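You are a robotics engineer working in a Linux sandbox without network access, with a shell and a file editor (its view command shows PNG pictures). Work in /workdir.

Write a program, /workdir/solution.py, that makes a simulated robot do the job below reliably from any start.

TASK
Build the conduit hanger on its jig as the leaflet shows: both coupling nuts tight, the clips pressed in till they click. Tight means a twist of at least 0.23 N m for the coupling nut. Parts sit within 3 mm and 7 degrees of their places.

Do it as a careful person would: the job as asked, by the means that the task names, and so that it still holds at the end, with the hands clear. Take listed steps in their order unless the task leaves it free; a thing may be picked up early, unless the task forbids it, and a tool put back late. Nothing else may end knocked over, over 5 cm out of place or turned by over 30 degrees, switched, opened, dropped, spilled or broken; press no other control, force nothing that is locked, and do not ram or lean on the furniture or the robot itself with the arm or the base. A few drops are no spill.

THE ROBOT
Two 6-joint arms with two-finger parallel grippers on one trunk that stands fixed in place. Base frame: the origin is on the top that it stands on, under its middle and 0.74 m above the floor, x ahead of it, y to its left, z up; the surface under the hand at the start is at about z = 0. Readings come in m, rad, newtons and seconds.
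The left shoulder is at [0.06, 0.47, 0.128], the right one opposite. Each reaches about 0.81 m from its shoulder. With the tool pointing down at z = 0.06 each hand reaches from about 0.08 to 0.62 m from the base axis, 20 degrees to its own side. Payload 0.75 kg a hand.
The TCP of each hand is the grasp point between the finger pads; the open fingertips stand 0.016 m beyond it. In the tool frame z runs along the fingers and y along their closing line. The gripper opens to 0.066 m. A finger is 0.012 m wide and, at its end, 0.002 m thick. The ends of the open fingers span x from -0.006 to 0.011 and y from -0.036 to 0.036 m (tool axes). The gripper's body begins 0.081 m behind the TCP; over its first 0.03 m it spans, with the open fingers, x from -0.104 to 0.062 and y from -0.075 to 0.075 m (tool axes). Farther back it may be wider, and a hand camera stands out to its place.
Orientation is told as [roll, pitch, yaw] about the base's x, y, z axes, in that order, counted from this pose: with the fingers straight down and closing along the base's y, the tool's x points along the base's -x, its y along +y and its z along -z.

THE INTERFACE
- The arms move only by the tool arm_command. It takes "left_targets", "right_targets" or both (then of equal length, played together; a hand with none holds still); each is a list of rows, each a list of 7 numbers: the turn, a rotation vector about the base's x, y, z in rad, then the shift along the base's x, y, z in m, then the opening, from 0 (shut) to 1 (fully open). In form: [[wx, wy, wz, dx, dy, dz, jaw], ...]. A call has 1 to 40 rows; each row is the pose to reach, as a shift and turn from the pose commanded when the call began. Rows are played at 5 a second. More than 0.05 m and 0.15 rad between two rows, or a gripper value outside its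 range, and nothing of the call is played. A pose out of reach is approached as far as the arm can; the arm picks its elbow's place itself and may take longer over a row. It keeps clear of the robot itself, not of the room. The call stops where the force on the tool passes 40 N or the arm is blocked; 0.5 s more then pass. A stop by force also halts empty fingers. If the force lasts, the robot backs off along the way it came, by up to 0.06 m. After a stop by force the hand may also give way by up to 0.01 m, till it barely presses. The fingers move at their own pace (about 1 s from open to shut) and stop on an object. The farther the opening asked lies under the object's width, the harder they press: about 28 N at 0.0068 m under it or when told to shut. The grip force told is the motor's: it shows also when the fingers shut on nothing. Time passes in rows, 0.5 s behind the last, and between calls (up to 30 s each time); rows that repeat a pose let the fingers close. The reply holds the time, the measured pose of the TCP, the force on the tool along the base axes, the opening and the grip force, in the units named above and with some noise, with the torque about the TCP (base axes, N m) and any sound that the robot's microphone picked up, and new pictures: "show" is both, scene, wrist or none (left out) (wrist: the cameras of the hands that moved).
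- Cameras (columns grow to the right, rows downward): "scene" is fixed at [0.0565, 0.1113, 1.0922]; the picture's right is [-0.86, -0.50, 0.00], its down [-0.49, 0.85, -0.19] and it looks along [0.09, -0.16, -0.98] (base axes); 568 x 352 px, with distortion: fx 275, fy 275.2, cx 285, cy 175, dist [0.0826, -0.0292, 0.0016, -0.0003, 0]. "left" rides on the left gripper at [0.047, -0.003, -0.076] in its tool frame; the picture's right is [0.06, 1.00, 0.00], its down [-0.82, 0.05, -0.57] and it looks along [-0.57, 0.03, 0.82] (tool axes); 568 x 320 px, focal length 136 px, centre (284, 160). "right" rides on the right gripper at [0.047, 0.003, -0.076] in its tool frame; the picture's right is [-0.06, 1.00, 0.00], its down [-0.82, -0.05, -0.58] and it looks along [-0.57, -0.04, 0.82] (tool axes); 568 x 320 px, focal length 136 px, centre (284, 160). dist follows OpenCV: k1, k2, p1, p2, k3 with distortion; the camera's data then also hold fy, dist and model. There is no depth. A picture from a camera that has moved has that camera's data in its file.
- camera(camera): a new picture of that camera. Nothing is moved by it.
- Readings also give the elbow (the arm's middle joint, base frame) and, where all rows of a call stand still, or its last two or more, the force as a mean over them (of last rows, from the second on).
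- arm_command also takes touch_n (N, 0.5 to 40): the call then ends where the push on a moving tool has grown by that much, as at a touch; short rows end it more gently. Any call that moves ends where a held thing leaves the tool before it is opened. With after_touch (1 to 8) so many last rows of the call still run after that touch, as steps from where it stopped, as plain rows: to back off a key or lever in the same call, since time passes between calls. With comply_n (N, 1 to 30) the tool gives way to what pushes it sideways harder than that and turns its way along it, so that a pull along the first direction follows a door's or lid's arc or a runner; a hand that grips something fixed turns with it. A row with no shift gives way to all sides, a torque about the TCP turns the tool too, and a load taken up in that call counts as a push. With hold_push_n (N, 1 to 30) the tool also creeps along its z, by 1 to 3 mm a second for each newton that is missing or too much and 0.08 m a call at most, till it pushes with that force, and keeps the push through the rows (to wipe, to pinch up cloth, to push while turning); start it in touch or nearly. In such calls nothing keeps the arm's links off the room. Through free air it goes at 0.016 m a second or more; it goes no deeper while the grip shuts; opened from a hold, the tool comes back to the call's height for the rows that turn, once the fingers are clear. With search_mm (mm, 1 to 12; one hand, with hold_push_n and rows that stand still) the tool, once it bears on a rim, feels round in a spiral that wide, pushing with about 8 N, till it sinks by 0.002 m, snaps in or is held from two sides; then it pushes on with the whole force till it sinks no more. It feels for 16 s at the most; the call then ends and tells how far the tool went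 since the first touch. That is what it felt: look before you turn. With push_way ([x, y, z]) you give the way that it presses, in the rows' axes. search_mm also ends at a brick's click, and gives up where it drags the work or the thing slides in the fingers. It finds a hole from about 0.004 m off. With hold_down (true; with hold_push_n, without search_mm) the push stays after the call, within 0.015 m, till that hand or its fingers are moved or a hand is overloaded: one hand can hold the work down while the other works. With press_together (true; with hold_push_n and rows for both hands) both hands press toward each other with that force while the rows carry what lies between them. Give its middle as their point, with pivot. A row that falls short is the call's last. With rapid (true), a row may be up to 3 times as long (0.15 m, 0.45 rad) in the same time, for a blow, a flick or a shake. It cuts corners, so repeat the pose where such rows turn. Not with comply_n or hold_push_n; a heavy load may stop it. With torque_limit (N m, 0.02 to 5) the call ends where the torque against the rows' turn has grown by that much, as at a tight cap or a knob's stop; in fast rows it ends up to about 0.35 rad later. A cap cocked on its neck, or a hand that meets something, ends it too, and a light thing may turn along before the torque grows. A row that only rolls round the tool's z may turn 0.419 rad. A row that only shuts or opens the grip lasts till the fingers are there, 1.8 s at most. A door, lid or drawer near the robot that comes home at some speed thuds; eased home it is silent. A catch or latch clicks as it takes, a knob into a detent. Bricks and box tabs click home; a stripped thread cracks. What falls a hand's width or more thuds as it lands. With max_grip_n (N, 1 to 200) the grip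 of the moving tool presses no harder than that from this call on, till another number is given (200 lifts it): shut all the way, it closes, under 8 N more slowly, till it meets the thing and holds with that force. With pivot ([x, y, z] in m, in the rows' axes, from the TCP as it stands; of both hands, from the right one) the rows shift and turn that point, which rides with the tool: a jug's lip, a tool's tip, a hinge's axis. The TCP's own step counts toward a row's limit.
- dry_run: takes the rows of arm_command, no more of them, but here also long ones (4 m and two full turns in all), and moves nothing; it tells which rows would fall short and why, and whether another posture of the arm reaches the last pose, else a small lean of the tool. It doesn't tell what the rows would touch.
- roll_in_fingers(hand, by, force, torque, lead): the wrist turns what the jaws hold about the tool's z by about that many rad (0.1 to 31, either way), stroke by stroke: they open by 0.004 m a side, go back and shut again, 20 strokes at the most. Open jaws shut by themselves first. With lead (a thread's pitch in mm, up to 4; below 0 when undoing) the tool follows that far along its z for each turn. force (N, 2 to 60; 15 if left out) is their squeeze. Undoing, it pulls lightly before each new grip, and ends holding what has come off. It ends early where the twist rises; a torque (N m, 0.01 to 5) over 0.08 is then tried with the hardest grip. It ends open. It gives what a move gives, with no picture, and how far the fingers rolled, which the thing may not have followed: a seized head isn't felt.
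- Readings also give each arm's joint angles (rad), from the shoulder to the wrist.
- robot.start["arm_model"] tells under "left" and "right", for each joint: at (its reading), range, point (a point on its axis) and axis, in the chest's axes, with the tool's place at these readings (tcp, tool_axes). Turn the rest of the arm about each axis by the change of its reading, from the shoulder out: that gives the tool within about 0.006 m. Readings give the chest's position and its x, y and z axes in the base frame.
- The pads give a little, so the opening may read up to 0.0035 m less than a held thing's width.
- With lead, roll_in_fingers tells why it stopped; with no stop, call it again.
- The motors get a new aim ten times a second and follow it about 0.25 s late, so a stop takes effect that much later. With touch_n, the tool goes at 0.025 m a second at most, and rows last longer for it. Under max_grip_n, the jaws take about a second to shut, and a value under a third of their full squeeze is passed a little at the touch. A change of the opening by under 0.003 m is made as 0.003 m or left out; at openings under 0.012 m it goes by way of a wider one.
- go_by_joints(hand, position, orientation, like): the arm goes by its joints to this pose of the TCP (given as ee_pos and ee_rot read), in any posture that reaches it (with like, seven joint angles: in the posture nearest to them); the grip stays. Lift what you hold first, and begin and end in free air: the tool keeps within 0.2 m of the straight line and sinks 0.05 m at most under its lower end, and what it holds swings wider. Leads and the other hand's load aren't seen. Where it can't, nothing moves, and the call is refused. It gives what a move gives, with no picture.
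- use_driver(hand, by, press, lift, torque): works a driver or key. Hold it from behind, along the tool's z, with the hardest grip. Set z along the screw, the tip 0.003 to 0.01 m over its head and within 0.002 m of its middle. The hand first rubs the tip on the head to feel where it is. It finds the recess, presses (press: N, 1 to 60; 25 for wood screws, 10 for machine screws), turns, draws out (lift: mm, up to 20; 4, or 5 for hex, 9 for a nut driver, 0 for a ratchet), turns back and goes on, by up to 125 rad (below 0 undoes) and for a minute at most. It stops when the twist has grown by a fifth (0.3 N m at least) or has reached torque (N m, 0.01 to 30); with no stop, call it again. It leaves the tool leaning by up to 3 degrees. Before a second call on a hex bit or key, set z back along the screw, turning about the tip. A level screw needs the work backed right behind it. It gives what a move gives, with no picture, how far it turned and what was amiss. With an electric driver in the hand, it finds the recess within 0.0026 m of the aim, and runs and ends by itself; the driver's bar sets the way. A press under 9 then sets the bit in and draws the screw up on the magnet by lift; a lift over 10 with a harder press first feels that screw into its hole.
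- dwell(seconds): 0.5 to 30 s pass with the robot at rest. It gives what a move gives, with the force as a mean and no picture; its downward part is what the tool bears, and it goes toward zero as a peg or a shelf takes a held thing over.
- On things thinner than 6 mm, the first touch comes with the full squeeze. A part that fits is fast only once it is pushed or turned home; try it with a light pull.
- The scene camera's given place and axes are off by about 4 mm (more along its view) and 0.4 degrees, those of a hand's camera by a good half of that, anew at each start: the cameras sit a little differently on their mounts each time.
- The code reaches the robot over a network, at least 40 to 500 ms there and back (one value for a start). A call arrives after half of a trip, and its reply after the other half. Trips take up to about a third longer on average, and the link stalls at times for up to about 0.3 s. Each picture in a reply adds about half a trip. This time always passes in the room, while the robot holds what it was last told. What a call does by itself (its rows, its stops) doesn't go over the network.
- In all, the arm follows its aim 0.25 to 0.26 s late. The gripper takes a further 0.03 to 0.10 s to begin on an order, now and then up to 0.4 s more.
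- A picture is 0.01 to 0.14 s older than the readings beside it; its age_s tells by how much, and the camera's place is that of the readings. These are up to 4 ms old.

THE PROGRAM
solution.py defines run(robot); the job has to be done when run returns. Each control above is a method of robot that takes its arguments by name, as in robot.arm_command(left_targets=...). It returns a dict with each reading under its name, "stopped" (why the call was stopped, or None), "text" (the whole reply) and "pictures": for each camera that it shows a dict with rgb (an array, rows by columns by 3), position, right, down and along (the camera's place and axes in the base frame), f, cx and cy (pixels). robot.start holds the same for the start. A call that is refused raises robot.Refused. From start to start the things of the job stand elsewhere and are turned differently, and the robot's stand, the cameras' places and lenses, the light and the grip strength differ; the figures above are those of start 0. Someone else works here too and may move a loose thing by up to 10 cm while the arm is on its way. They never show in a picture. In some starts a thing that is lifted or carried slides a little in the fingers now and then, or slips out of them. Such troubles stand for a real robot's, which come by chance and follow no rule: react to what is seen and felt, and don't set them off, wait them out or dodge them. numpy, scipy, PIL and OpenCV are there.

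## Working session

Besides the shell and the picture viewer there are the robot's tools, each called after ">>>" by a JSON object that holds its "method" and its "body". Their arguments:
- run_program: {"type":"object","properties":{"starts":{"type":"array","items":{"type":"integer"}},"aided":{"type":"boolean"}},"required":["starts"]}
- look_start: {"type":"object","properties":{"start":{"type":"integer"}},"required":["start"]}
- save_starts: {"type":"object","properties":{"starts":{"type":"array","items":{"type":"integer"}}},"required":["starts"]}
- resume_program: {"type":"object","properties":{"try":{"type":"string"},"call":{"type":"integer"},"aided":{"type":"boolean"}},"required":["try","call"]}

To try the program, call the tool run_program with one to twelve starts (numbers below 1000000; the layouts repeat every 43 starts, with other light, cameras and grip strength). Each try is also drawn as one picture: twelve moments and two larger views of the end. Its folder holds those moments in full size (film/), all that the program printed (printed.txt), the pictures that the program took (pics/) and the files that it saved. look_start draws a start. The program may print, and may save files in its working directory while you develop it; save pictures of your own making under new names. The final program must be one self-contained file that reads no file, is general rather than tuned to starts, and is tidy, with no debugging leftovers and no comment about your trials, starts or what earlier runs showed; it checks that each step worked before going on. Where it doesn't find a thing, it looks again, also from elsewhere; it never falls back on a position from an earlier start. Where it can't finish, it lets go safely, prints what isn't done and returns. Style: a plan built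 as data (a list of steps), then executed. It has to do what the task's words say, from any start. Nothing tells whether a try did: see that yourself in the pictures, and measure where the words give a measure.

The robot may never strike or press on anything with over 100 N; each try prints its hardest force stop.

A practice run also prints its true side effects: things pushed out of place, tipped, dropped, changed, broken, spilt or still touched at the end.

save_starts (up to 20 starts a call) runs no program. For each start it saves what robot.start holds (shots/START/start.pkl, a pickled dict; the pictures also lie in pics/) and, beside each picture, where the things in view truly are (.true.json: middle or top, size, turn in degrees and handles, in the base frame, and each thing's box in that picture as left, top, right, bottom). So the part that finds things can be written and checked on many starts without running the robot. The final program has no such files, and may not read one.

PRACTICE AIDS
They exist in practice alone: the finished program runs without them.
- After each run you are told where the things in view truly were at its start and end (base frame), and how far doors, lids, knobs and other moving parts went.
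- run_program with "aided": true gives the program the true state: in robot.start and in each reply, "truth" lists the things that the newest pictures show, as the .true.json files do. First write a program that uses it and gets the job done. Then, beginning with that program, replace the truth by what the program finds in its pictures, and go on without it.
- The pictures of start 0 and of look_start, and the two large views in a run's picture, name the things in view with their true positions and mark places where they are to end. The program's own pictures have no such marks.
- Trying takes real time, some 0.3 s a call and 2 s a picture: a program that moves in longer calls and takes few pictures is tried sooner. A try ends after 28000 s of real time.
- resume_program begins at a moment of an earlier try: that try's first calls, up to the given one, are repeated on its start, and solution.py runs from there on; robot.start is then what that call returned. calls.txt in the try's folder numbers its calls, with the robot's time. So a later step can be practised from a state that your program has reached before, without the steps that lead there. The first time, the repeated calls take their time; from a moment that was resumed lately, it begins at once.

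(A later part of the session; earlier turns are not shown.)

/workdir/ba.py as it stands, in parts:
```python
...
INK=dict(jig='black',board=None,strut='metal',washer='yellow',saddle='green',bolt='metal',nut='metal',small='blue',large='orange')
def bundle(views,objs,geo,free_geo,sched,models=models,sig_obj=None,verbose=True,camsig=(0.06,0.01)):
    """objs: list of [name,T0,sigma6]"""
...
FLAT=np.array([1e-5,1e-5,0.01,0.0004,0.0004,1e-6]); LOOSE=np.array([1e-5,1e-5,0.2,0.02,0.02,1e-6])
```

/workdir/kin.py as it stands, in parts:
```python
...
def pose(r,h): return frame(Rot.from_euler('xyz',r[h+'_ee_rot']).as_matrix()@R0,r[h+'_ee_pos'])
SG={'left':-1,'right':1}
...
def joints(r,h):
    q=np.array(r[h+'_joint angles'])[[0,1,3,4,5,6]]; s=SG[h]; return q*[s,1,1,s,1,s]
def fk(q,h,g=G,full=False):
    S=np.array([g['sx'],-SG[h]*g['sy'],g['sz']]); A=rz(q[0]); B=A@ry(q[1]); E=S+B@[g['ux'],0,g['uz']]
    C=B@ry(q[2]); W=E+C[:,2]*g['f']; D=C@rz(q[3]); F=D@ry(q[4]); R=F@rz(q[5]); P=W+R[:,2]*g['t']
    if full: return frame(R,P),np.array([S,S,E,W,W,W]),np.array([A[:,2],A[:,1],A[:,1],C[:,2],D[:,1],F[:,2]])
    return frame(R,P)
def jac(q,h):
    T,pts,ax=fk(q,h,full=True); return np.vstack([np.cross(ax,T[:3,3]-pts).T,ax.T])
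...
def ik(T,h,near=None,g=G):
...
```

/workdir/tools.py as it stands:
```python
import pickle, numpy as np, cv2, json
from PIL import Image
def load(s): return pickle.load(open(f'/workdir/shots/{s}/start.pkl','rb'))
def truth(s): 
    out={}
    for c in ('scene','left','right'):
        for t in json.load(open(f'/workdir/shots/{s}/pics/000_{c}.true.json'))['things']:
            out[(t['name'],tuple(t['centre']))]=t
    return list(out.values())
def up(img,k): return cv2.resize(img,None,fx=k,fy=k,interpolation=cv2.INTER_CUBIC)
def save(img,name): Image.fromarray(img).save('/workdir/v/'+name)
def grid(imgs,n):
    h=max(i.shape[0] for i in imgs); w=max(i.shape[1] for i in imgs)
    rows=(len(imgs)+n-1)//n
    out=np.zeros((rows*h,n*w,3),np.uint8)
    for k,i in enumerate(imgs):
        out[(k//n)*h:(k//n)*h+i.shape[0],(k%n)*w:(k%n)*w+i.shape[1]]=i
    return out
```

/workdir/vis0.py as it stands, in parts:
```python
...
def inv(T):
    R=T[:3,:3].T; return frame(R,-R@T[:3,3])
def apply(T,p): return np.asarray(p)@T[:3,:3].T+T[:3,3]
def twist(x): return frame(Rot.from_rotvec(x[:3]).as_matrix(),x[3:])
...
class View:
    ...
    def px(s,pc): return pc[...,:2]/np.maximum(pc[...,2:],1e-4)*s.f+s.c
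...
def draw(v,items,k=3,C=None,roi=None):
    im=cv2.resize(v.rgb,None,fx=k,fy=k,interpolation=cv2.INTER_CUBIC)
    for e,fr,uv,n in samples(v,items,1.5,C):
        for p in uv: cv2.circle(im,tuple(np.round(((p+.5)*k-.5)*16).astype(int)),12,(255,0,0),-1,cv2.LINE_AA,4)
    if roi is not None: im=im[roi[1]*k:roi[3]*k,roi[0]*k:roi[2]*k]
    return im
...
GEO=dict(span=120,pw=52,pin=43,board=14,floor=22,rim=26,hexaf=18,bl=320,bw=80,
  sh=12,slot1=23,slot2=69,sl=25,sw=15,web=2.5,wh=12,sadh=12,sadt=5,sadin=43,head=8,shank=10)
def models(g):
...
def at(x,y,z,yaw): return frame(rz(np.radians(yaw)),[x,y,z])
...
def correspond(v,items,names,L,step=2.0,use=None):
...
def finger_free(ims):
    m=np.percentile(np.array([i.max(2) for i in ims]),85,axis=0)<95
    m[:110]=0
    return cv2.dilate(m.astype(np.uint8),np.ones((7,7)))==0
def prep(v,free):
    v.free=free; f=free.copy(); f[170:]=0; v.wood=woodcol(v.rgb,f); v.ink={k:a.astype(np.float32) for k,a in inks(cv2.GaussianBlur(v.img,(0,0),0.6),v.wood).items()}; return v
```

View /workdir/v/a.png

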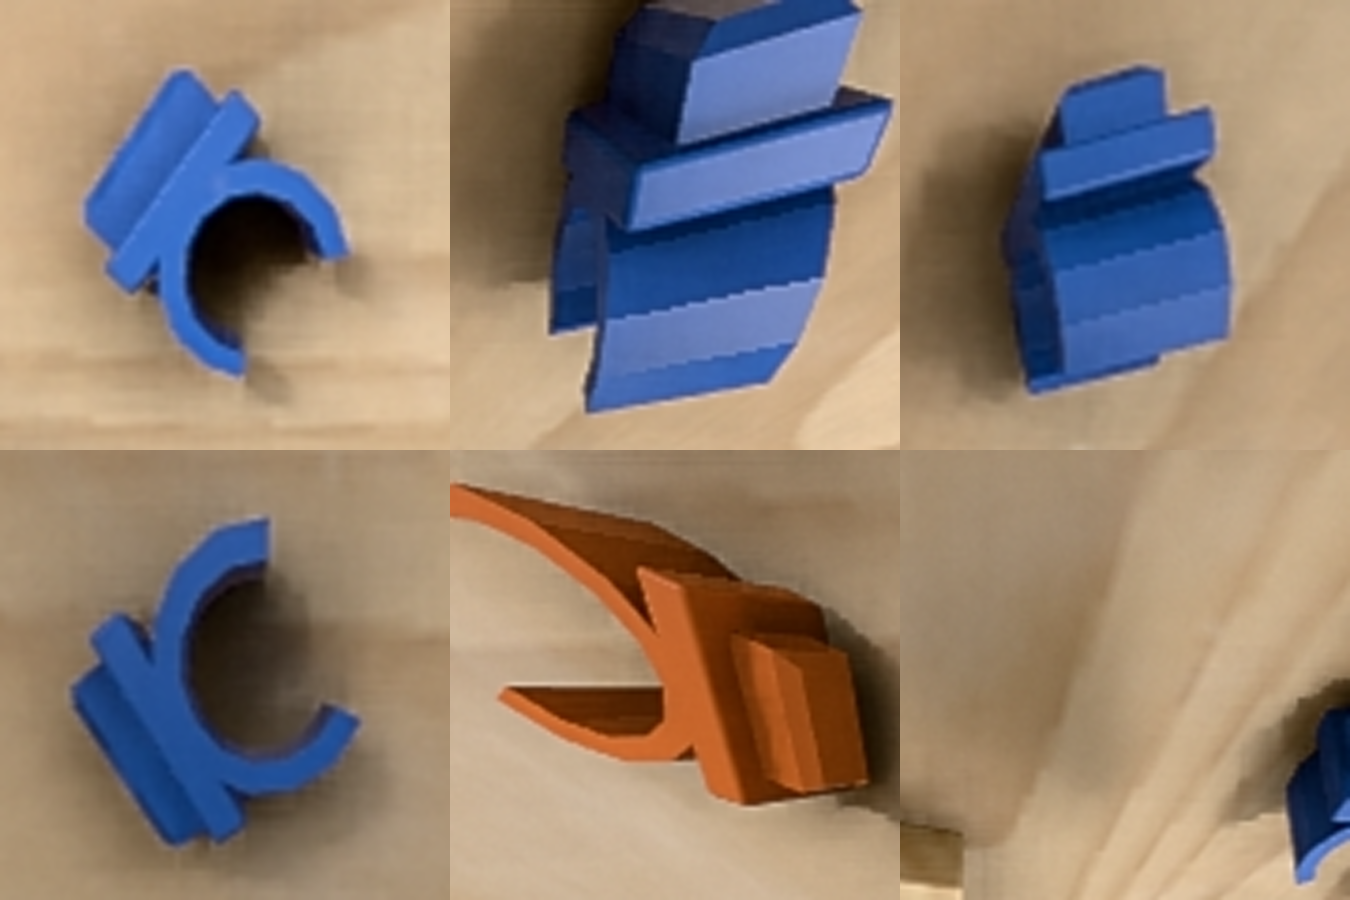

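```bash
cd /workdir && cat t3.py | head -60; python -c "
import pickle
j=pickle.load(open('jigs.pkl','rb')); print(type(j)); print([j[k] for k in (0,3,8,10)])
log,st=pickle.load(open('runs/008_start0/log.pkl','rb'))
print(log[3][3]['text']); print(st['arm_model']['left'])
print([ (t['name'],t['centre']) for t in st['truth']])
"
```

```text
from ba import *
import itertools
out=[]; J={}
for s in range(43):
    d=load(s); p=d['pictures']['scene']; K=np.array([[p['f'],0,p['cx']-.5],[0,p['fy'],p['cy']-.5],[0,0,1]])
    C=frame(np.array([p['right'],p['down'],p['along']]).T,p['position']); Ci=inv(C)
    xs=np.arange(0.75,-0.1,-0.004); ys=np.arange(0.62,-0.62,-0.004); X,Y=np.meshgrid(xs,ys,indexing='ij')
    P=apply(Ci,np.c_[X.ravel(),Y.ravel(),np.full(X.size,0.025)])
    uv=cv2.projectPoints(P,np.zeros(3),np.zeros(3),K,np.array(p['dist']))[0].reshape(*X.shape,2).astype(np.float32)
    im=cv2.remap(p['rgb'],uv,None,cv2.INTER_LINEAR)
    dark=((im.max(2)<95)&(np.ptp(im,axis=2)<30)).astype(np.float32)
    sc=cv2.blur(dark,(12,12))*2-cv2.blur(dark,(19,19))*2.2
    best=(-9,)
    for a in np.radians(np.arange(-20,21,1)):
        dx,dy=int(round(31.25*np.sin(a))),int(round(31.25*np.cos(a)))
        S=np.roll(sc,(dx,dy),(0,1))+np.roll(sc,(-dx,-dy),(0,1)); S[(abs(X-.28)>.12)|(abs(Y)>.25)]=-9
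        i=np.unravel_index(S.argmax(),S.shape)
        if S[i]>best[0]: best=(S[i],X[i],Y[i],-90+np.degrees(-a))
    J[s]=best[1:]; print(s,np.round(best,2),end=' ')
    f=lambda x,y:(int((0.62-y)/0.004),int((0.75-x)/0.004))
    for t in truth(s):
        col={'hex':(255,0,255),'cou':(255,255,255),'sma':(0,0,255),'lar':(255,60,0),'sad':(0,255,0)}.get(t['name'][:3])
        if col: cv2.circle(im,f(*t['centre'][:2]),5,col,1)
    cv2.circle(im,f(*best[1:3]),3,(255,0,0),-1); cv2.putText(im,str(s),(5,20),0,0.7,(255,0,0),2); out.append(im)
save(grid(out[:42],6),'a.png'); pickle.dump(J,open('jigs.pkl','wb'))
<class 'dict'>
[(np.float64(0.2819999999999996), np.float64(0.04799999999999949), np.float64(-90.0)), (np.float64(0.2779999999999996), np.float64(-0.056000000000000605), np.float64(-90.0)), (np.float64(0.2779999999999996), np.float64(0.03999999999999948), np.float64(-90.0)), (np.float64(0.2739999999999996), np.float64(-0.1560000000000007), np.float64(-90.0))]
time_s: 10.6
left_ee_pos: [0.2948, 0.0224, 0.1304]
left_ee_rot: [-0.004, 0.007, -0.609]
left_wrist_force: [-3.5, 5.5, -1.9]
left_wrist_torque: [0.17, 0.05, -0.01]
left_finger_gap: 0.0661
left_gripper_force: 0.1
left_joint angles: [1.086, 0.548, 0.0, 1.1, 0.007, 1.499, 0.475]
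left_elbow: [0.157, 0.287, 0.3531]
right_ee_pos: [0.2503, -0.4506, 0.2252]
right_ee_rot: [0.014, 0.01, -0.004]
right_wrist_force: [1.9, 0.3, 1.0]
right_wrist_torque: [-0.01, 0.08, -0.02]
right_finger_gap: 0.0661
right_gripper_force: 0.0
right_joint angles: [0.086, -0.553, 0.0, 2.089, 0.014, 1.614, 0.089]
right_elbow: [-0.046, -0.4792, 0.4148]
left joints allow a turn about the tool's z of: [3.491, -2.443]
chest position: [-0.0, -0.0001, 0.1281]
chest axes: [[1.0, 0.0, 0.0], [0.0, 1.0, 0.0], [0.0, 0.0, 1.0]]
{'at': [0.72571, 0.19967, 0.0, 1.34495, 0.00035, 1.61007, 0.72449], 'range': [[-3.05433, 3.05433], [-1.81514, 1.22173], [0.0, 0.0], [0.03491, 3.10669], [-3.05433, 3.05433], [-1.8326, 2.19911], [-3.05433, 3.05433]], 'point': [[0.06, 0.47, -0.048], [0.06, 0.47, 0.0], [0.06, 0.47, 0.0], [0.1482, 0.3918, 0.2823], [0.2977, 0.2591, 0.2875], [0.3725, 0.1928, 0.2902], [0.3715, 0.1937, 0.1854]], 'axis': [[0.0, 0.0, -1.0], [0.6636, 0.7481, 0.0], [0.0, 0.0, 0.0], [0.6636, 0.7481, 0.0], [-0.7478, 0.6634, -0.0263], [0.6636, 0.7481, -0.0003], [0.0098, -0.0084, 0.9999]], 'slides': [False, False, False, False, False, False, False], 'tcp': [0.3706, 0.1945, 0.0904], 'tool_axes': [[-1.0, 0.0004, 0.0091], [0.0004, 1.0, 0.0084], [-0.0091, 0.0084, -0.9999]]}
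[('slotted strut', [0.131, 0.088, 0.011]), ('hex bolt', [0.309, 0.42, 0.024]), ('square washer', [0.391, 0.319, 0.017]), ('saddle washer', [0.262, 0.332, 0.008]), ('hex bolt', [0.211, 0.431, 0.024]), ('square washer', [0.364, 0.252, 0.017]), ('saddle washer', [0.396, 0.126, 0.008]), ('coupling nut', [0.269, -0.42, 0.009]), ('coupling nut', [0.407, 0.057, 0.009]), ('small conduit clip', [0.186, -0.386, 0.011]), ('large conduit clip', [0.424, -0.301, 0.014]), ('large conduit clip', [0.484, -0.204, 0.016]), ('small conduit clip', [0.283, -0.204, 0.011]), ('washer holder', [0.378, 0.286, 0.007]), ('clip holder', [0.35, -0.25, 0.008]), ('conduit hanger leaflet', [0.606, 0.087, 0.133])]
```

```bash
cd /workdir && cat > t4.py <<'E'
from ba import *
import sys
from scipy.optimize import minimize
GEO.update(span=125,pw=51,pin=45,board=18,floor=24.4,rim=27.9,hexaf=18,sh=11.5,slot1=25,slot2=75,sl=26.9,sw=13.7,wh=11.4,sadh=11.4,sadt=5.4,head=6.4)
J=pickle.load(open('jigs.pkl','rb'))
def fused(r,h):
    read=pose(r,h); q=joints(r,h); Jm=jac(q,h); W=np.array([1e4]*3+[1.5e3]*3)[:,None]
    d=np.r_[read[:3,3]-fk(q,h)[:3,3],Rot.from_matrix(read[:3,:3]@fk(q,h)[:3,:3].T).as_rotvec()]
    return q+np.linalg.lstsq(np.vstack([Jm*W,np.eye(6)*1.5e3]),np.r_[d*W[:,0],np.zeros(6)],rcond=None)[0]
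res={}
for s in map(int,sys.argv[1:]):
    log,st=pickle.load(open(f'runs/008_start{s}/log.pkl','rb'))
    NM={'slotted strut':'strut','hex bolt':'bolt','square washer':'washer','saddle washer':'saddle'}
    objs=[['jig',at(J[s][0],J[s][1],0,-90),np.array([1e-5,1e-5,0.01,0.01,0.01,1e-6])]]
    pts=[]
    for t in st['truth']:
        if t['name'] in NM: objs.append([NM[t['name']],at(*t['centre'][:2],t['foot_top_z'][0],t['yaw']),FLAT])
        k={'square washer':'yellow','saddle washer':'green','small conduit clip':'blue','large conduit clip':'orange'}.get(t['name'])
        if k: pts.append((k,np.array(t['centre'])))
    for y in(-.125,.125): pts.append(('black',np.array([J[s][0],J[s][1]+y,0.025])))
    allv=[]
    for h in SG:
        E=[(a,r) for hh,t,a,r in log if hh==h and t in('cal','fine') and h in r['pictures']]
        V=[View(r['pictures'][h]) for a,r in E]; free=finger_free([v.rgb for v in V])
        for v,(a,r) in zip(V,E): prep(v,free); v.q=fused(r,h); v.r=r; v.aim=a; v.h=h; v.M=inv(fk(v.q,h))@v.told
        x=np.zeros(6)
        for sg in(10,5,3):
            B=[{k:cv2.GaussianBlur(v.ink[k]*free,(0,0),sg) for k in('yellow','green','blue','orange','black')} for v in V]
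            def f(x):
                tot=0
                for v,b in zip(V,B):
                    Ci=inv(fk(v.q+x,h)@v.M)
                    for k,p in pts:
                        c=apply(Ci,p); u=v.px(c)
                        if c[2]>0.05 and 2<u[0]<565 and 2<u[1]<317: tot+=float(cv2.getRectSubPix(b[k],(1,1),(float(u[0]),float(u[1])))[0,0])
                return -tot+(x**2).sum()*300
            x=minimize(f,x,method='Nelder-Mead',options=dict(initial_simplex=x+np.vstack([np.zeros(6),np.eye(6)*0.003*sg]),maxfev=250)).x
        print(s,h,(x*1e3).round(0),f(x))
        for v in V: v.told0=v.told; v.told=fk(v.q+x,h)@v.M; v.T=v.told.copy()
        allv+=V
    g,T=bundle(allv,objs,GEO,[],[(6,0),(4,0),(3,0),(2,0),(1.5,0),(1.5,0)],camsig=(0.02,0.005))
    print(T[0][:2,3],np.degrees(np.arctan2(T[0][1,0],T[0][0,0])))
    pickle.dump(([dict(h=v.h,q=v.q,M=v.M,T=v.T,sd=v.sd,aim=v.aim,told=v.told0) for v in allv],T,[o[0] for o in objs]),open(f'cal{s}.pkl','wb'))
E
(OMP_NUM_THREADS=1 python t4.py 0 3 > o1.txt 2>&1 &  OMP_NUM_THREADS=1 python t4.py 8 10 > o2.txt 2>&1; wait); cat o1.txt o2.txt
```

```text
0 left [ 16. -33.  39. -19.   2. -23.] -100.95549020051965
0 right [ 27.   0. -12. -40.  42.  33.] -87.78575640818389
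6 med 1.184 9900
4 med 0.546 12897
3 med 0.393 14596
2 med 0.361 22539
1.5 med 0.306 22092
1.5 med 0.295 22199
{}
[0.28024434 0.04688386] -90.00987111548758
3 left [  8.  18. -28.  24.   8.   9.] -95.73068519870262
3 right [-10.  13. -28.  46.   1. -32.] -87.08302199279032
6 med 0.537 13373
4 med 0.343 18094
3 med 0.29 19741
2 med 0.288 25481
1.5 med 0.245 25005
1.5 med 0.239 25050
{}
[ 0.27959323 -0.05718942] -90.12305943936481
8 left [  4.   5. -16.  33.  26.   8.] -89.00712750539294
8 right [ 8.  5.  3. 40.  2. 23.] -67.22907214293105
6 med 0.772 14209
4 med 0.465 17665
3 med 0.397 18089
2 med 0.389 24252
1.5 med 0.349 23342
1.5 med 0.34 23244
{}
[0.27795296 0.03948306] -90.31422319930267
10 left [ 62. -22.   6. -87.  67.  14.] -93.82876049902033
10 right [ -5.  27. -21. -51.   6. -12.] -80.77010745223241
6 med 0.826 15641
4 med 0.605 18808
3 med 0.507 20264
2 med 0.439 27056
1.5 med 0.373 26059
1.5 med 0.364 26073
{}
[ 0.27733953 -0.15523614] -90.29845737424604
```

```bash
cd /workdir && cat > t5.py <<'E'
from vis0 import *
import pickle
from scipy.optimize import least_squares
np.set_printoptions(linewidth=200,suppress=True,precision=1)
def lg(D): return np.r_[Rot.from_matrix(D[:3,:3]).as_rotvec(),D[:3,3]]
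def grav(q,h):
    T,pts,ax=fk(q,h,full=True); S,E,W=pts[0],pts[2],pts[3]; P=T[:3,3]
    ms=[((S+E)/2,1.0,1),((E+W)/2,1.0,2),(W+T[:3,2]*0.07-T[:3,0]*0.015,0.9,5)]
    return np.array([sum(np.cross(c-pts[j],[0,0,-9.8*m])@ax[j] for c,m,k in ms if k>=j) for j in range(6)])
for s in(0,3,8,10):
    V,T,N=pickle.load(open(f'cal{s}.pkl','rb'))
    for h in SG:
        W=[v for v in V if v['h']==h and v['sd'][3:].max()<0.0012 and v['sd'][:3].max()<0.004]
        for v in W: v['g']=grav(v['q'],h); v['d']=ik(v['aim'],h)-v['q']
        def res(x,mode,raw=False):
            out=[]
            for v in W:
                dq=x[:6].copy()
                if mode>=1: dq+=x[12:18]*v['g']*0.2
                if mode==2: dq+=x[18:24]*np.sign(v['d'])
                if mode==3: dq+=x[18:24]*np.sin(v['q'])+x[24:30]*np.cos(v['q'])
                out.append(lg(inv(fk(v['q']+dq,h)@v['M']@twist(x[6:12]))@v['T']))
            out=np.array(out)
            if raw: return out
            return np.r_[(out/([0.002]*3+[0.0005]*3)).ravel(),x/np.r_[[0.04]*6,[0.005]*3,[0.002]*3,[0.02]*18]]
        for mode in range(4):
            x=least_squares(res,np.zeros(30),args=(mode,),loss='soft_l1').x; o=res(x,mode,True)
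            print(s,h[0],len(W),mode,'mad',np.median(abs(o),0)*1.48e3,'off',x[:6]*1e3,'M',x[6:12]*1e3,x[12:18]*1e3 if mode else '',x[18:24]*1e3 if mode==2 else '')
E
python t5.py
```

```text
0 l 23 0 mad [5.9 4.2 1.6 1.1 2.1 1.8] off [  7.2  -0.5   2.3 -14.8   0.3 -28.7] M [ 0.8  1.9  0.1  1.7  0.4 -1.3]  
0 l 23 1 mad [5.5 4.5 1.7 1.3 2.2 1.9] off [  7.3  -1.3 -15.2 -14.8   2.2 -28.6] M [ 0.1  1.6 -0.   1.6  0.3 -0.7] [-0.  -0.  21.1 25.  38.  -0.3] 
0 l 23 2 mad [4.6 2.6 1.2 1.2 1.2 1.5] off [  6.8   8.6 -12.3 -13.6   1.1 -29.2] M [-0.5  0.1 -1.   1.3  0.5 -0.8] [ 0.  -6.7 17.5 26.  26.4 -0.1] [ 0.3  1.5 -3.4 -0.6 -1.6 -1.3]
0 l 23 3 mad [5.  2.2 1.7 0.9 1.4 1.6] off [-16.7 -56.8 -45.8 -24.1  59.5 -29.6] M [-0.1  0.4 -0.6  1.1  0.3 -1.3] [ 0.  12.7 21.3 -7.3 24.2  0.1] 
0 r 7 0 mad [ 6.9 10.1  3.3  2.2  2.2  1.4] off [  5.4   6.2 -23.  -40.1  50.1  20.9] M [-4.6  1.8  1.3  0.7 -4.4 -0.1]  
0 r 7 1 mad [3.9 8.6 4.  1.5 1.1 1.2] off [  5.2 -16.8 -34.4 -41.6  49.9  21.1] M [-7.6  2.   1.4  0.9 -4.6 -0.7] [ -0.   14.   14.1 -13.4   9.6  -0.4] 
0 r 7 2 mad [ 2.4 13.7  4.8  2.   0.3  1.9] off [  4.7 -24.1 -26.8 -39.   45.1  19. ] M [-7.3 -0.1 -0.1  1.2 -3.8 -1.2] [ 0.  19.1  6.5 -8.1  1.4 -0.3] [-2.3 -4.1 -3.2 -1.  -4.3 -4.6]
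0 r 7 3 mad [3.5 3.5 2.7 2.5 0.5 1.3] off [  4.1 -12.9 -34.  -47.4  50.2  20.7] M [-12.2   0.2   0.3   0.3  -4.2   0.5] [-0.  10.9 15.3 -7.1  5.2 -0.1] 
3 l 17 0 mad [6.3 6.9 4.  1.8 0.8 1.5] off [-13.7   3.7  -0.6  21.8  -7.  -20.7] M [-1.4  4.9  2.6 -0.5  1.7 -2. ]  
3 l 17 1 mad [5.8 8.2 4.2 1.5 1.6 0.5] off [-13.9  -2.7  -6.5  21.8  -7.8 -20.6] M [-0.7  4.7  2.4 -0.5  1.6 -1.9] [-0.   4.4  8.4 -5.3 -4.7 -0.7] 
3 l 17 2 mad [2.5 4.8 4.7 2.  1.3 0.9] off [-13.3  -2.1  -8.8  20.7  -8.8 -20.9] M [-0.4  4.3  2.2 -0.3  2.1 -2.5] [-0.   4.3 13.7 -0.6 -6.5 -0.7] [1.8 0.  0.7 2.8 1.5 1.9]
3 l 17 3 mad [4.1 4.8 5.  1.  1.6 0.8] off [ 12.9 -76.2  -9.   13.9  -1.3 -20. ] M [ 0.5  5.2  2.8 -0.4  1.1 -0.9] [-0.   5.9 26.5 -0.5 -0.2 -0.4] 
3 r 10 0 mad [0.9 1.4 1.2 0.4 1.2 0.6] off [ -6.2 -13.6  34.5  35.8 -38.9 -47.2] M [-1.5  0.6 -0.5  1.3  3.  -2.2]  
3 r 10 1 mad [1.6 1.4 1.  0.4 1.2 0.4] off [ -6.2 -19.6  27.   35.7 -39.3 -47.1] M [-1.3  0.5 -0.6  1.3  3.1 -2.1] [ 0.   3.2  9.8 -5.6 -7.2 -0. ] 
3 r 10 2 mad [1.6 1.5 0.8 0.4 1.  0.2] off [ -5.7 -22.2  28.5  34.8 -37.2 -46.3] M [-0.4  0.2 -0.8  1.2  2.7 -1.1] [-0.   4.1  6.1 -2.4 -7.3  0. ] [-0.7  0.9  0.7 -1.6  0.2 -1.3]
3 r 10 3 mad [1.9 0.7 0.9 0.4 0.6 0.4] off [-17.3   4.1  29.3  27.9 -21.1 -45. ] M [-1.3  0.6 -0.5  1.1  2.1 -0.6] [  0.  -11.4  -1.3  -1.4 -18.6   0.1] 
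8 l 18 0 mad [6.8 3.8 4.2 0.9 2.1 1.6] off [-16.4   5.6  -2.2  33.6   3.8  -2.4] M [-4.1  3.1  1.7  1.   0.4  0.3]  
8 l 18 1 mad [6.8 3.2 2.2 1.  1.7 1.6] off [-16.6  -0.2 -14.5  33.3   4.6  -2.6] M [-2.9  2.   1.   0.9  0.4  0.6] [ -0.    4.2  16.  -48.   16.4   0.4] 
8 l 18 2 mad [6.8 4.7 2.6 1.1 1.3 1. ] off [-16.8   6.8   3.1  33.5   3.5  -3.8] M [-3.2  2.6  1.3  0.8  0.5  0.4] [  0.   -1.   -7.5 -38.6  31.2   0.3] [ 0.7  1.3 -2.1  1.1 -2.6  2.6]
8 l 18 3 mad [6.3 3.  1.  0.8 1.1 1.3] off [-24.7   2.4 -51.7   1.   32.2  -5.4] M [-3.   0.9  0.4  0.7  0.2  0.2] [ 0.  11.7  8.8 -6.4 64.9 -0. ] 
8 r 11 0 mad [1.8 3.1 7.2 1.4 1.9 1.1] off [  2.4  -0.7  14.1  29.8 -11.5  26.7] M [ 3.3 -3.  -0.9 -1.9  4.2 -0.6]  
8 r 11 1 mad [1.7 3.1 7.6 1.3 1.8 0.9] off [  1.9 -11.9  12.2  30.5  -7.   25.7] M [ 2.2 -3.7 -1.2 -1.9  3.3  0.4] [ -0.    6.6  -1.1  36.8 -13.2   0. ] 
8 r 11 2 mad [3.2 2.3 3.9 0.8 1.1 0.5] off [ 2.7 -8.5 11.5 29.9 -5.7 25.1] M [-4.  -1.8 -0.3 -1.8  4.6  0.7] [-0.   5.   2.6 13.  -0.9  0.3] [-0.5 -1.1 -0.   6.5  0.6 -1.7]
8 r 11 3 mad [1.4 2.8 2.8 0.7 1.2 0.9] off [-6.7 -4.5  2.8 25.7 -1.4 30.7] M [ 2.9 -4.1 -1.3 -2.2  2.4  1.8] [-0.   6.1 -2.  19.3 -9.4  0.2] 
10 l 20 0 mad [6.6 3.9 2.3 1.  0.9 1.2] off [ 50.4  -0.7 -13.2 -82.9  59.9  23.7] M [-1.3  3.   2.3  0.5  2.1  2.5]  
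10 l 20 1 mad [6.5 3.2 2.2 0.8 0.8 1. ] off [ 50.4  -0.8  -3.3 -84.1  60.1  23.6] M [-0.   3.6  2.6  0.5  1.8  2.7] [ -0.    0.1 -13.9 -95.8  40.4  -0.5] 
10 l 20 2 mad [6.  3.2 3.2 0.8 0.7 0.8] off [ 50.9   0.2  -9.2 -84.   60.   23.8] M [-0.3  3.   2.3  0.5  1.9  2.6] [  0.   -0.5  -6.3 -88.   31.   -0.3] [ 0.9  0.2 -0.6  0.4 -0.1 -0.3]
10 l 20 3 mad [5.9 1.7 1.4 0.4 0.6 0.9] off [  51.9   -2.7  -16.6 -104.4   65.4   26.2] M [-1.8  2.9  2.2  0.5  3.   1.9] [ -0.   -4.6  -6.4 -12.2  27.9   0. ] 
10 r 17 0 mad [6.6 9.4 3.5 1.1 1.9 2.1] off [ 24.6  -1.7   8.8 -79.6 -15.    3.4] M [ 3.   1.8  1.4 -0.3 -2.2  3.9]  
10 r 17 1 mad [7.4 9.1 2.1 1.1 2.7 1.2] off [ 24.5   9.6  27.3 -80.9 -14.8   3.9] M [ 3.8  3.7  2.5 -0.2 -2.1  3.6] [ -0.   -6.1 -24.   -8.9 -33.8   0.5] 
10 r 17 2 mad [4.1 9.  2.3 1.2 2.7 1.1] off [ 22.8  11.7  19.1 -78.8 -14.5   1.5] M [ 4.2  6.3  3.3  0.1 -1.3  2.9] [  0.   -7.1 -10.8  -4.1 -11.1   0.3] [ 1.8 -0.5  1.   5.8  4.   5.1]
10 r 17 3 mad [6.4 4.4 2.4 1.1 2.9 0.9] off [ 34.1  24.8  15.6 -66.6  -9.3  16.8] M [ 2.2 -0.7  0.  -0.6 -2.4  3.8] [ -0.  -32.3  -5.5   7.1 -16.2   0.2] 
```

```bash
cd /workdir && cat > t6.py <<'E'
from ba import *
import sys
from scipy import ndimage
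np.set_printoptions(linewidth=200,suppress=True,precision=1)
GEO.update(span=125,pw=51,pin=45,board=18,floor=24.4,rim=27.9,hexaf=18,sh=11.5,slot1=25,slot2=75,sl=26.9,sw=13.7,wh=11.4,sadh=11.4,sadt=5.4,head=6.4)
J=pickle.load(open('jigs.pkl','rb')); m=models(GEO)
def fused(r,h):
    read=pose(r,h); q=joints(r,h); Jm=jac(q,h); W=np.array([1e4]*3+[1.5e3]*3)[:,None]
    d=np.r_[read[:3,3]-fk(q,h)[:3,3],Rot.from_matrix(read[:3,:3]@fk(q,h)[:3,:3].T).as_rotvec()]
    return q+np.linalg.lstsq(np.vstack([Jm*W,np.eye(6)*1.5e3]),np.r_[d*W[:,0],np.zeros(6)],rcond=None)[0]
def lg(D): return np.r_[Rot.from_matrix(D[:3,:3]).as_rotvec(),D[:3,3]]
def grav(q,h):
    T,pts,ax=fk(q,h,full=True); S,E,W=pts[0],pts[2],pts[3]; P=T[:3,3]
    ms=[((S+E)/2,1.0,1),((E+W)/2,1.0,2),(W+T[:3,2]*0.07-T[:3,0]*0.015,0.9,5)]
    return np.array([sum(np.cross(c-pts[j],[0,0,-9.8*m])@ax[j] for c,m,k in ms if k>=j) for j in range(6)])
for s in map(int,sys.argv[1:]):
    log,st=pickle.load(open(f'runs/008_start{s}/log.pkl','rb'))
    NM={'slotted strut':'strut','hex bolt':'bolt','square washer':'washer','saddle washer':'saddle'}
    objs=[['jig',at(J[s][0],J[s][1],0,-90),np.array([1e-5,1e-5,0.01,0.01,0.01,1e-6])]]
    pts=[]
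    for t in st['truth']:
        if t['name'] in NM: objs.append([NM[t['name']],at(*t['centre'][:2],t['foot_top_z'][0],t['yaw']),FLAT*[1,1,1,2,2,1]])
        k={'square washer':'yellow','saddle washer':'green','small conduit clip':'blue','large conduit clip':'orange'}.get(t['name'])
        if k: pts.append((k,np.array(t['centre'])))
    for y in(-.125,.125): pts.append(('black',np.array([J[s][0],J[s][1]+y,0.025])))
    allv=[]; TH={}
    for h in SG:
        E=[(a,r) for hh,t,a,r in log if hh==h and t in('cal','fine') and h in r['pictures']]
        V=[View(r['pictures'][h]) for a,r in E]; free=finger_free([v.rgb for v in V])
        for v,(a,r) in zip(V,E):
            prep(v,free); v.q=fused(r,h); v.r=r; v.aim=a; v.h=h; v.M=inv(fk(v.q,h))@v.told; v.blobs={}; v.g=grav(v.q,h)
            for k in('yellow','green','blue','orange','black'):
                n,lab,stt,c=cv2.connectedComponentsWithStats(ndimage.binary_fill_holes(v.ink[k]>.5).astype(np.uint8))
                v.blobs[k]=np.array([c[i] for i in range(1,n) if stt[i,4]>60 and free[lab==i].all() and stt[i,1]>0 and stt[i,0]>0 and stt[i,0]+stt[i,2]<568]).reshape(-1,2)
        def f(x):
            out=[]
            for v in V:
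                Ci=inv(fk(v.q+x,h)@v.M)
                for k in v.blobs:
                    P=apply(Ci,np.array([p for kk,p in pts if kk==k]).reshape(-1,3)); P=P[P[:,2]>0.03]
                    for b in v.blobs[k]:
                        d=v.px(P)-b if len(P) else np.array([[99,99.]]); out.append(d[np.argmin((d**2).sum(1))])
            return np.r_[np.ravel(out),x/0.04]
        x=np.zeros(6)
        for sc in(15,6,3): x=least_squares(f,x,loss='cauchy',f_scale=sc).x
        print(s,h,(x*1e3).round(0),np.median(abs(f(x))))
        TH[h]=np.r_[x,np.zeros(12)]; allv+=V
    cam=lambda v,th: fk(v.q+th[:6]+th[12:]*v.g*0.2,v.h)@v.M@twist(th[6:12])
    xo=np.zeros((len(objs),6))
    def objT(j): T=objs[j][1].copy(); T[:3,:3]=Rot.from_rotvec(xo[j,:3]).as_matrix()@T[:3,:3]; T[:3,3]+=xo[j,3:]; return T
    for v in allv: v.e=np.zeros(6)
    for L,fr_ in((6,.1),(4,.1),(3,.1),(2.5,.3),(2,.3),(2,1),(1.5,1),(1.5,3),(1.5,3)):
        nv,no=len(allv),len(objs); N=36+6*no+6*nv; H=np.zeros((N,N)); b=np.zeros(N); allr=[]
        items=[(m[o[0]],objT(j)) for j,o in enumerate(objs)]
        for i,v in enumerate(allv):
            th=TH[v.h]; C0=cam(v,th); v.T=C0@twist(v.e); Jt=np.array([lg(inv(C0)@cam(v,th+d))/1e-6 for d in np.eye(18)*1e-6]).T
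            v.H=np.zeros((6,6))
            for j,c in enumerate(correspond(v,items,[INK[o[0]] for o in objs],L)):
                if c is None or len(c[0])<3: continue
                e,fr,n,tg,w=c; sh,T=items[j]; Xw=apply(T,sh.p[e]+(sh.q[e]-sh.p[e])*fr[:,None]); X=apply(inv(v.T),Xw); r=(v.px(X)*n).sum(1)-tg
                g=np.c_[n,-(n*X[:,:2]).sum(1)/X[:,2]]*v.f/X[:,2:]; Jc=-np.c_[np.cross(X,g),g]; gw=g@v.T[:3,:3].T; Jo=np.c_[np.cross(Xw-T[:3,3],gw),gw]
                w=w/(1+(r/(0.25*L))**2)/(0.25*L)**2*0.4; k=0 if v.h=='left' else 18
                Jf=np.c_[Jc@Jt,Jo,Jc]; ix=np.r_[k:k+18,36+6*j:42+6*j,36+6*no+6*i:42+6*no+6*i]
                H[np.ix_(ix,ix)]+=Jf.T@(Jf*w[:,None]); b[ix]+=Jf.T@(w*r); allr.append(r); v.H+=Jc.T@(Jc*w[:,None])
        sg=np.r_[np.tile(np.r_[[0.04]*6,[0.005]*3,[0.002]*3,[0.02]*6],2),np.concatenate([o[2] for o in objs]),np.tile([0.002*fr_]*3+[0.0005*fr_]*3,nv)]
        x=np.r_[TH['left'],TH['right'],xo.ravel(),np.ravel([v.e for v in allv])]
        x=x-np.linalg.solve(H+np.diag(sg**-2),b+x/sg**2); TH={'left':x[:18],'right':x[18:36]}; xo=x[36:36+6*no].reshape(-1,6)
        for v,e in zip(allv,x[36+6*no:].reshape(-1,6)): v.e=e
        print(L,fr_,np.median(abs(np.concatenate(allr))).round(3),end=' | ')
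    print()
    for h in SG:
        print(h,TH[h]*1e3); W=[v for v in allv if v.h==h]
        for v in W: v.sd=np.sqrt(np.diag(np.linalg.inv(v.H+np.eye(6))))
        o=np.array([v.e for v in W if v.sd[3:].max()<0.001]); print(len(o),np.median(abs(o),0)*1.48e3)
    print('obj',(xo[:,2:5]*1e3).round(1).tolist())
    pickle.dump(([dict(h=v.h,q=v.q,M=v.M,T=cam(v,TH[v.h])@twist(v.e),sd=v.sd,aim=v.aim,H=v.H,e=v.e,rgb=v.rgb) for v in allv],[objT(j) for j in range(no)],[o[0] for o in objs],TH),open(f'cal{s}.pkl','wb'))
    items=[(m[o[0]],objT(j)) for j,o in enumerate(objs)]
    save(grid([draw(allv[i],items,2)[:360] for i in(0,3,6,30,33,36)],2),f'c{s}.png')
E
(OMP_NUM_THREADS=1 python t6.py 0 3 > o1.txt 2>&1 &  OMP_NUM_THREADS=1 python t6.py 8 10 > o2.txt 2>&1; wait); cat o1.txt o2.txt
```

```text
0 left [ 11.   9. -12. -20.   6. -31.] 17.31795424871811
0 right [-11. -13.   7. -25.  23.  -6.] 5.029753362860745
6 0.1 1.423 | 4 0.1 0.569 | 3 0.1 0.388 | 2.5 0.3 0.323 | 2 0.3 0.237 | 2 1 0.214 | 1.5 1 0.178 | 1.5 3 0.168 | 1.5 3 0.162 | 
left [  4.7  -0.1  -7.6 -16.    6.1 -30.8   4.4   0.6  -0.7   1.2   0.1  -0.8   0.    1.4  -1.1   8.3   6.   -0. ]
26 [1.6 0.9 0.8 0.3 0.3 0.3]
right [-10.6  28.6 -26.5 -27.1  56.3  -7.2  -1.2  -0.3  -0.3  -0.1  -0.7  -0.5   0.   -5.5  -7.7  -6.    4.4   0. ]
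10 [1.7 1.1 2.5 0.5 0.7 0.3]
obj [[0.6, -1.9, 0.8], [-2.6, -0.8, -1.1], [0.7, -0.2, 0.2], [-5.9, 0.6, -0.5], [-8.2, 0.2, -0.7], [0.8, -0.5, 1.2], [-1.4, 0.2, -0.4], [-7.3, 0.2, -0.5]]
3 left [-12.  -1.  -0.  18.  -7. -23.] 31.80607442883907
3 right [-18.   1.  10.  39. -24. -63.] 39.74211321482889
6 0.1 2.097 | 4 0.1 0.745 | 3 0.1 0.408 | 2.5 0.3 0.38 | 2 0.3 0.33 | 2 1 0.313 | 1.5 1 0.271 | 1.5 3 0.254 | 1.5 3 0.223 | 
left [-16.9  -7.1   3.4  24.8 -11.5 -24.3  -0.2   5.3   3.4  -0.3   1.4  -1.6   0.    4.    1.4   4.1  -4.8  -0.1]
27 [1.9 1.7 3.  0.4 0.4 0.4]
right [ -6.9 -26.3  18.5  38.4 -24.  -46.   -4.5   0.7  -0.6   0.7   0.8   0.5   0.    8.    3.5   2.9  -6.6   0. ]
17 [0.8 1.4 1.1 0.2 0.5 0.5]
obj [[-3.4, 1.2, 5.8], [2.6, -0.5, -0.1], [1.2, -0.3, 1.0], [2.7, 0.2, 0.3], [0.5, 0.7, 0.4], [-1.3, 0.8, -0.2], [3.9, 0.5, -0.0], [-7.4, 1.8, 0.8]]
8 left [ -5.  10. -22.  23.  22.   7.] 8.997219993949326
8 right [-17.  -1.  19.  34. -13. -10.] 11.364916717362231
6 0.1 1.762 | 4 0.1 0.748 | 3 0.1 0.539 | 2.5 0.3 0.537 | 2 0.3 0.462 | 2 1 0.438 | 1.5 1 0.388 | 1.5 3 0.368 | 1.5 3 0.348 | 
left [-12.3   9.6  -3.9  28.8  10.3   1.9  -1.4   1.5   0.7   1.    0.5  -0.3   0.    0.3  -7.7  -6.5  -4.    0. ]
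19 [1.5 1.8 1.2 0.6 0.3 0.4]
right [-10.  -14.7  21.4  32.  -11.9   4.3  -0.2  -3.1  -1.9  -0.2  -0.    4.1   0.    2.8  -3.6  10.8 -12.8  -0. ]
17 [1.6 1.8 3.1 1.  0.5 0.3]
obj [[-1.2, 0.9, 6.9], [-1.7, 0.5, -0.3], [-0.5, 0.9, 0.8], [0.6, 0.3, 1.3], [-4.7, -0.4, -0.8], [0.0, -0.2, -0.1], [4.0, -0.4, 0.7], [4.8, 0.5, 0.6]]
10 left [ 46.   2. -31. -78.  74.  24.] 20.946563723474966
10 right [ 27.   5.   4. -69.   0.  16.] 26.291103012370943
6 0.1 1.91 | 4 0.1 0.906 | 3 0.1 0.613 | 2.5 0.3 0.533 | 2 0.3 0.463 | 2 1 0.432 | 1.5 1 0.358 | 1.5 3 0.318 | 1.5 3 0.278 | 
left [ 53.3   8.2 -14.4 -92.4  62.1  27.5   5.5  -2.3  -2.    2.    2.9   2.8   0.   -5.   -4.7 -16.1   8.8   0.1]
25 [2.1 2.7 2.7 0.7 0.6 0.4]
right [ 27.2  12.   -3.1 -76.2  -2.1   8.5   0.6  -3.1  -1.6  -1.3  -0.8  -0.9   0.    1.8  -7.6  -3.5  -3.8  -0. ]
18 [1.5 1.3 1.  0.3 0.4 0.3]
obj [[4.5, 6.6, 4.8], [11.1, 1.4, -1.1], [0.4, 0.9, 0.8], [8.2, -1.0, 0.5], [-0.5, -1.1, -1.5], [-1.0, 0.2, 0.3], [11.8, -0.4, -0.4], [14.4, -2.4, -0.5]]
```

```bash
cd /workdir && python -c "
from tools import *
im=np.array(Image.open('v/c8.png')); save(cv2.resize(im,None,fx=0.75,fy=0.75,interpolation=cv2.INTER_AREA),'a.png')
for s in (0,3,8,10):
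    st=load(s)
    for h in ('left','right'): print(s,h,{k:v for k,v in st['pictures'][h].items() if k in('f','cx','cy','fy','dist','age_s')})
"
```

```text
0 left {'f': 136.1, 'cx': 284.0, 'cy': 160.0, 'age_s': 0.112}
0 right {'f': 136.1, 'cx': 284.0, 'cy': 160.0, 'age_s': 0.111}
3 left {'f': 136.1, 'cx': 284.0, 'cy': 160.0, 'age_s': 0.028}
3 right {'f': 136.1, 'cx': 284.0, 'cy': 160.0, 'age_s': 0.051}
8 left {'f': 136.1, 'cx': 284.0, 'cy': 160.0, 'age_s': 0.034}
8 right {'f': 136.1, 'cx': 284.0, 'cy': 160.0, 'age_s': 0.042}
10 left {'f': 136.1, 'cx': 284.0, 'cy': 160.0, 'age_s': 0.038}
10 right {'f': 136.1, 'cx': 284.0, 'cy': 160.0, 'age_s': 0.028}
```

View /workdir/v/a.png

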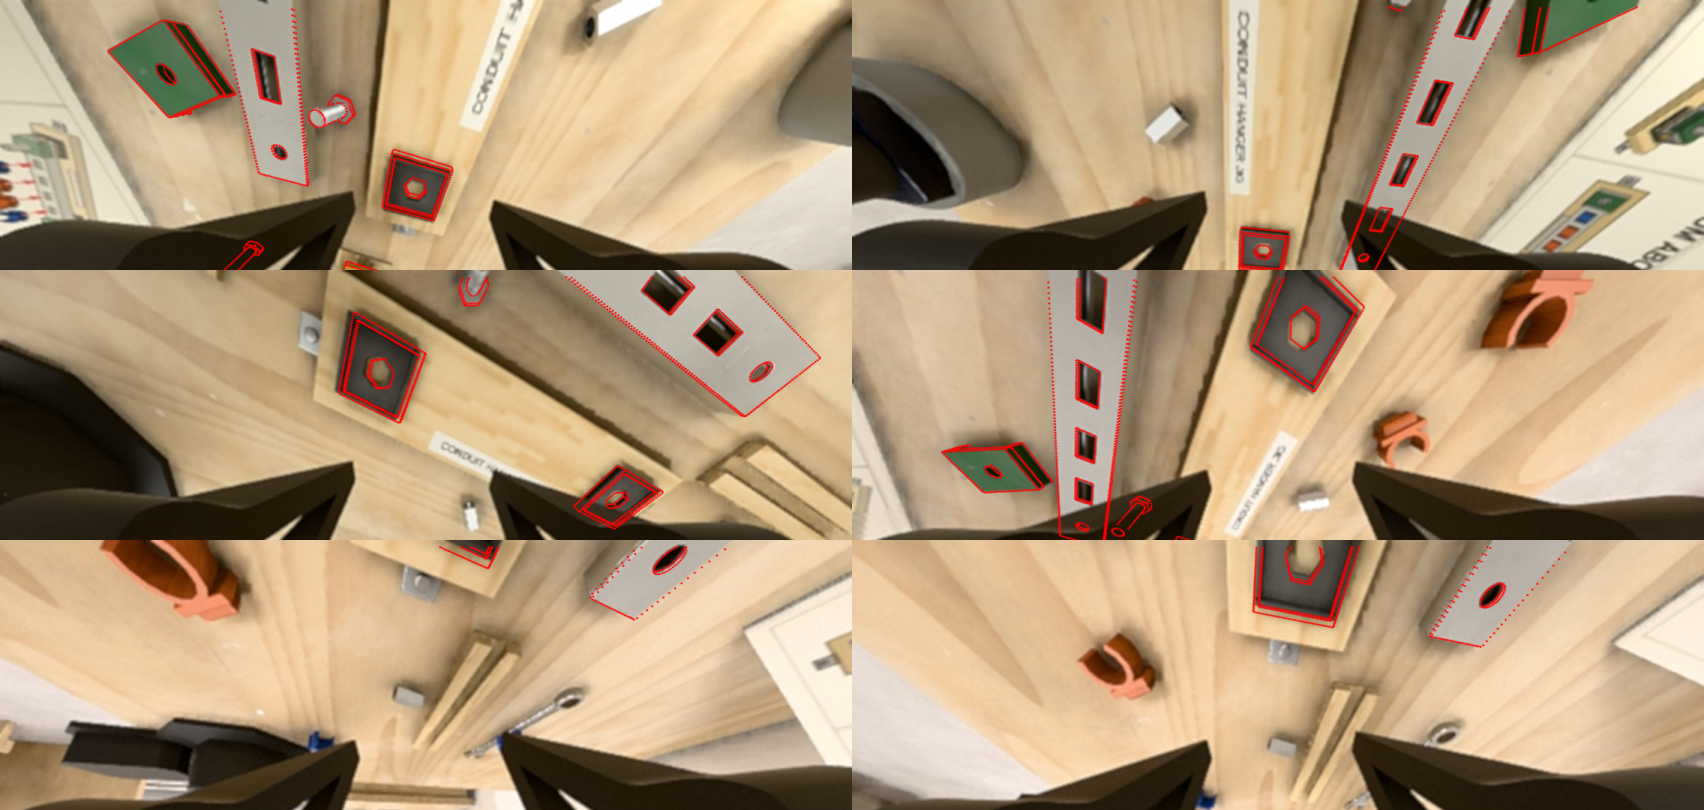

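```bash
cd /workdir && cat > t7.py <<'E'
from ba import *
GEO.update(span=125,pw=51,pin=45,board=18,floor=24.4,rim=27.9,hexaf=18,sh=11.5,slot1=25,slot2=75,sl=26.9,sw=13.7,wh=11.4,sadh=11.4,sadt=5.4,head=6.4)
m=models(GEO); out=[]
for s in (0,3,8,10):
    V,T,N,TH=pickle.load(open(f'cal{s}.pkl','rb')); c=[]
    for d in V:
        for x in(-.125,.125):
            p=apply(inv(d['T'])@T[0],[x,0,.025]); u=p[:2]/p[2]*136.1+[283.5,159.5]
            if p[2]>0 and 45<u[0]<520 and 45<u[1]<100: c.append((p[2],u,d))
    c.sort(key=lambda a:a[0])
    for z,u,d in (c[0],c[len(c)//3]):
        v=View(dict(rgb=(255*(d['rgb']/255.)**0.6).astype(np.uint8),f=136.1,cx=284,cy=160,right=[1,0,0],down=[0,1,0],along=[0,0,1],position=[0,0,0])); v.T=d['T']; u=u.astype(int)
        out.append(draw(v,[(m['jig'],T[0])],4,roi=(u[0]-45,u[1]-45,u[0]+45,u[1]+45)))
save(grid(out,4),'a.png')
E
python t7.py
```

```text
(no output)
```

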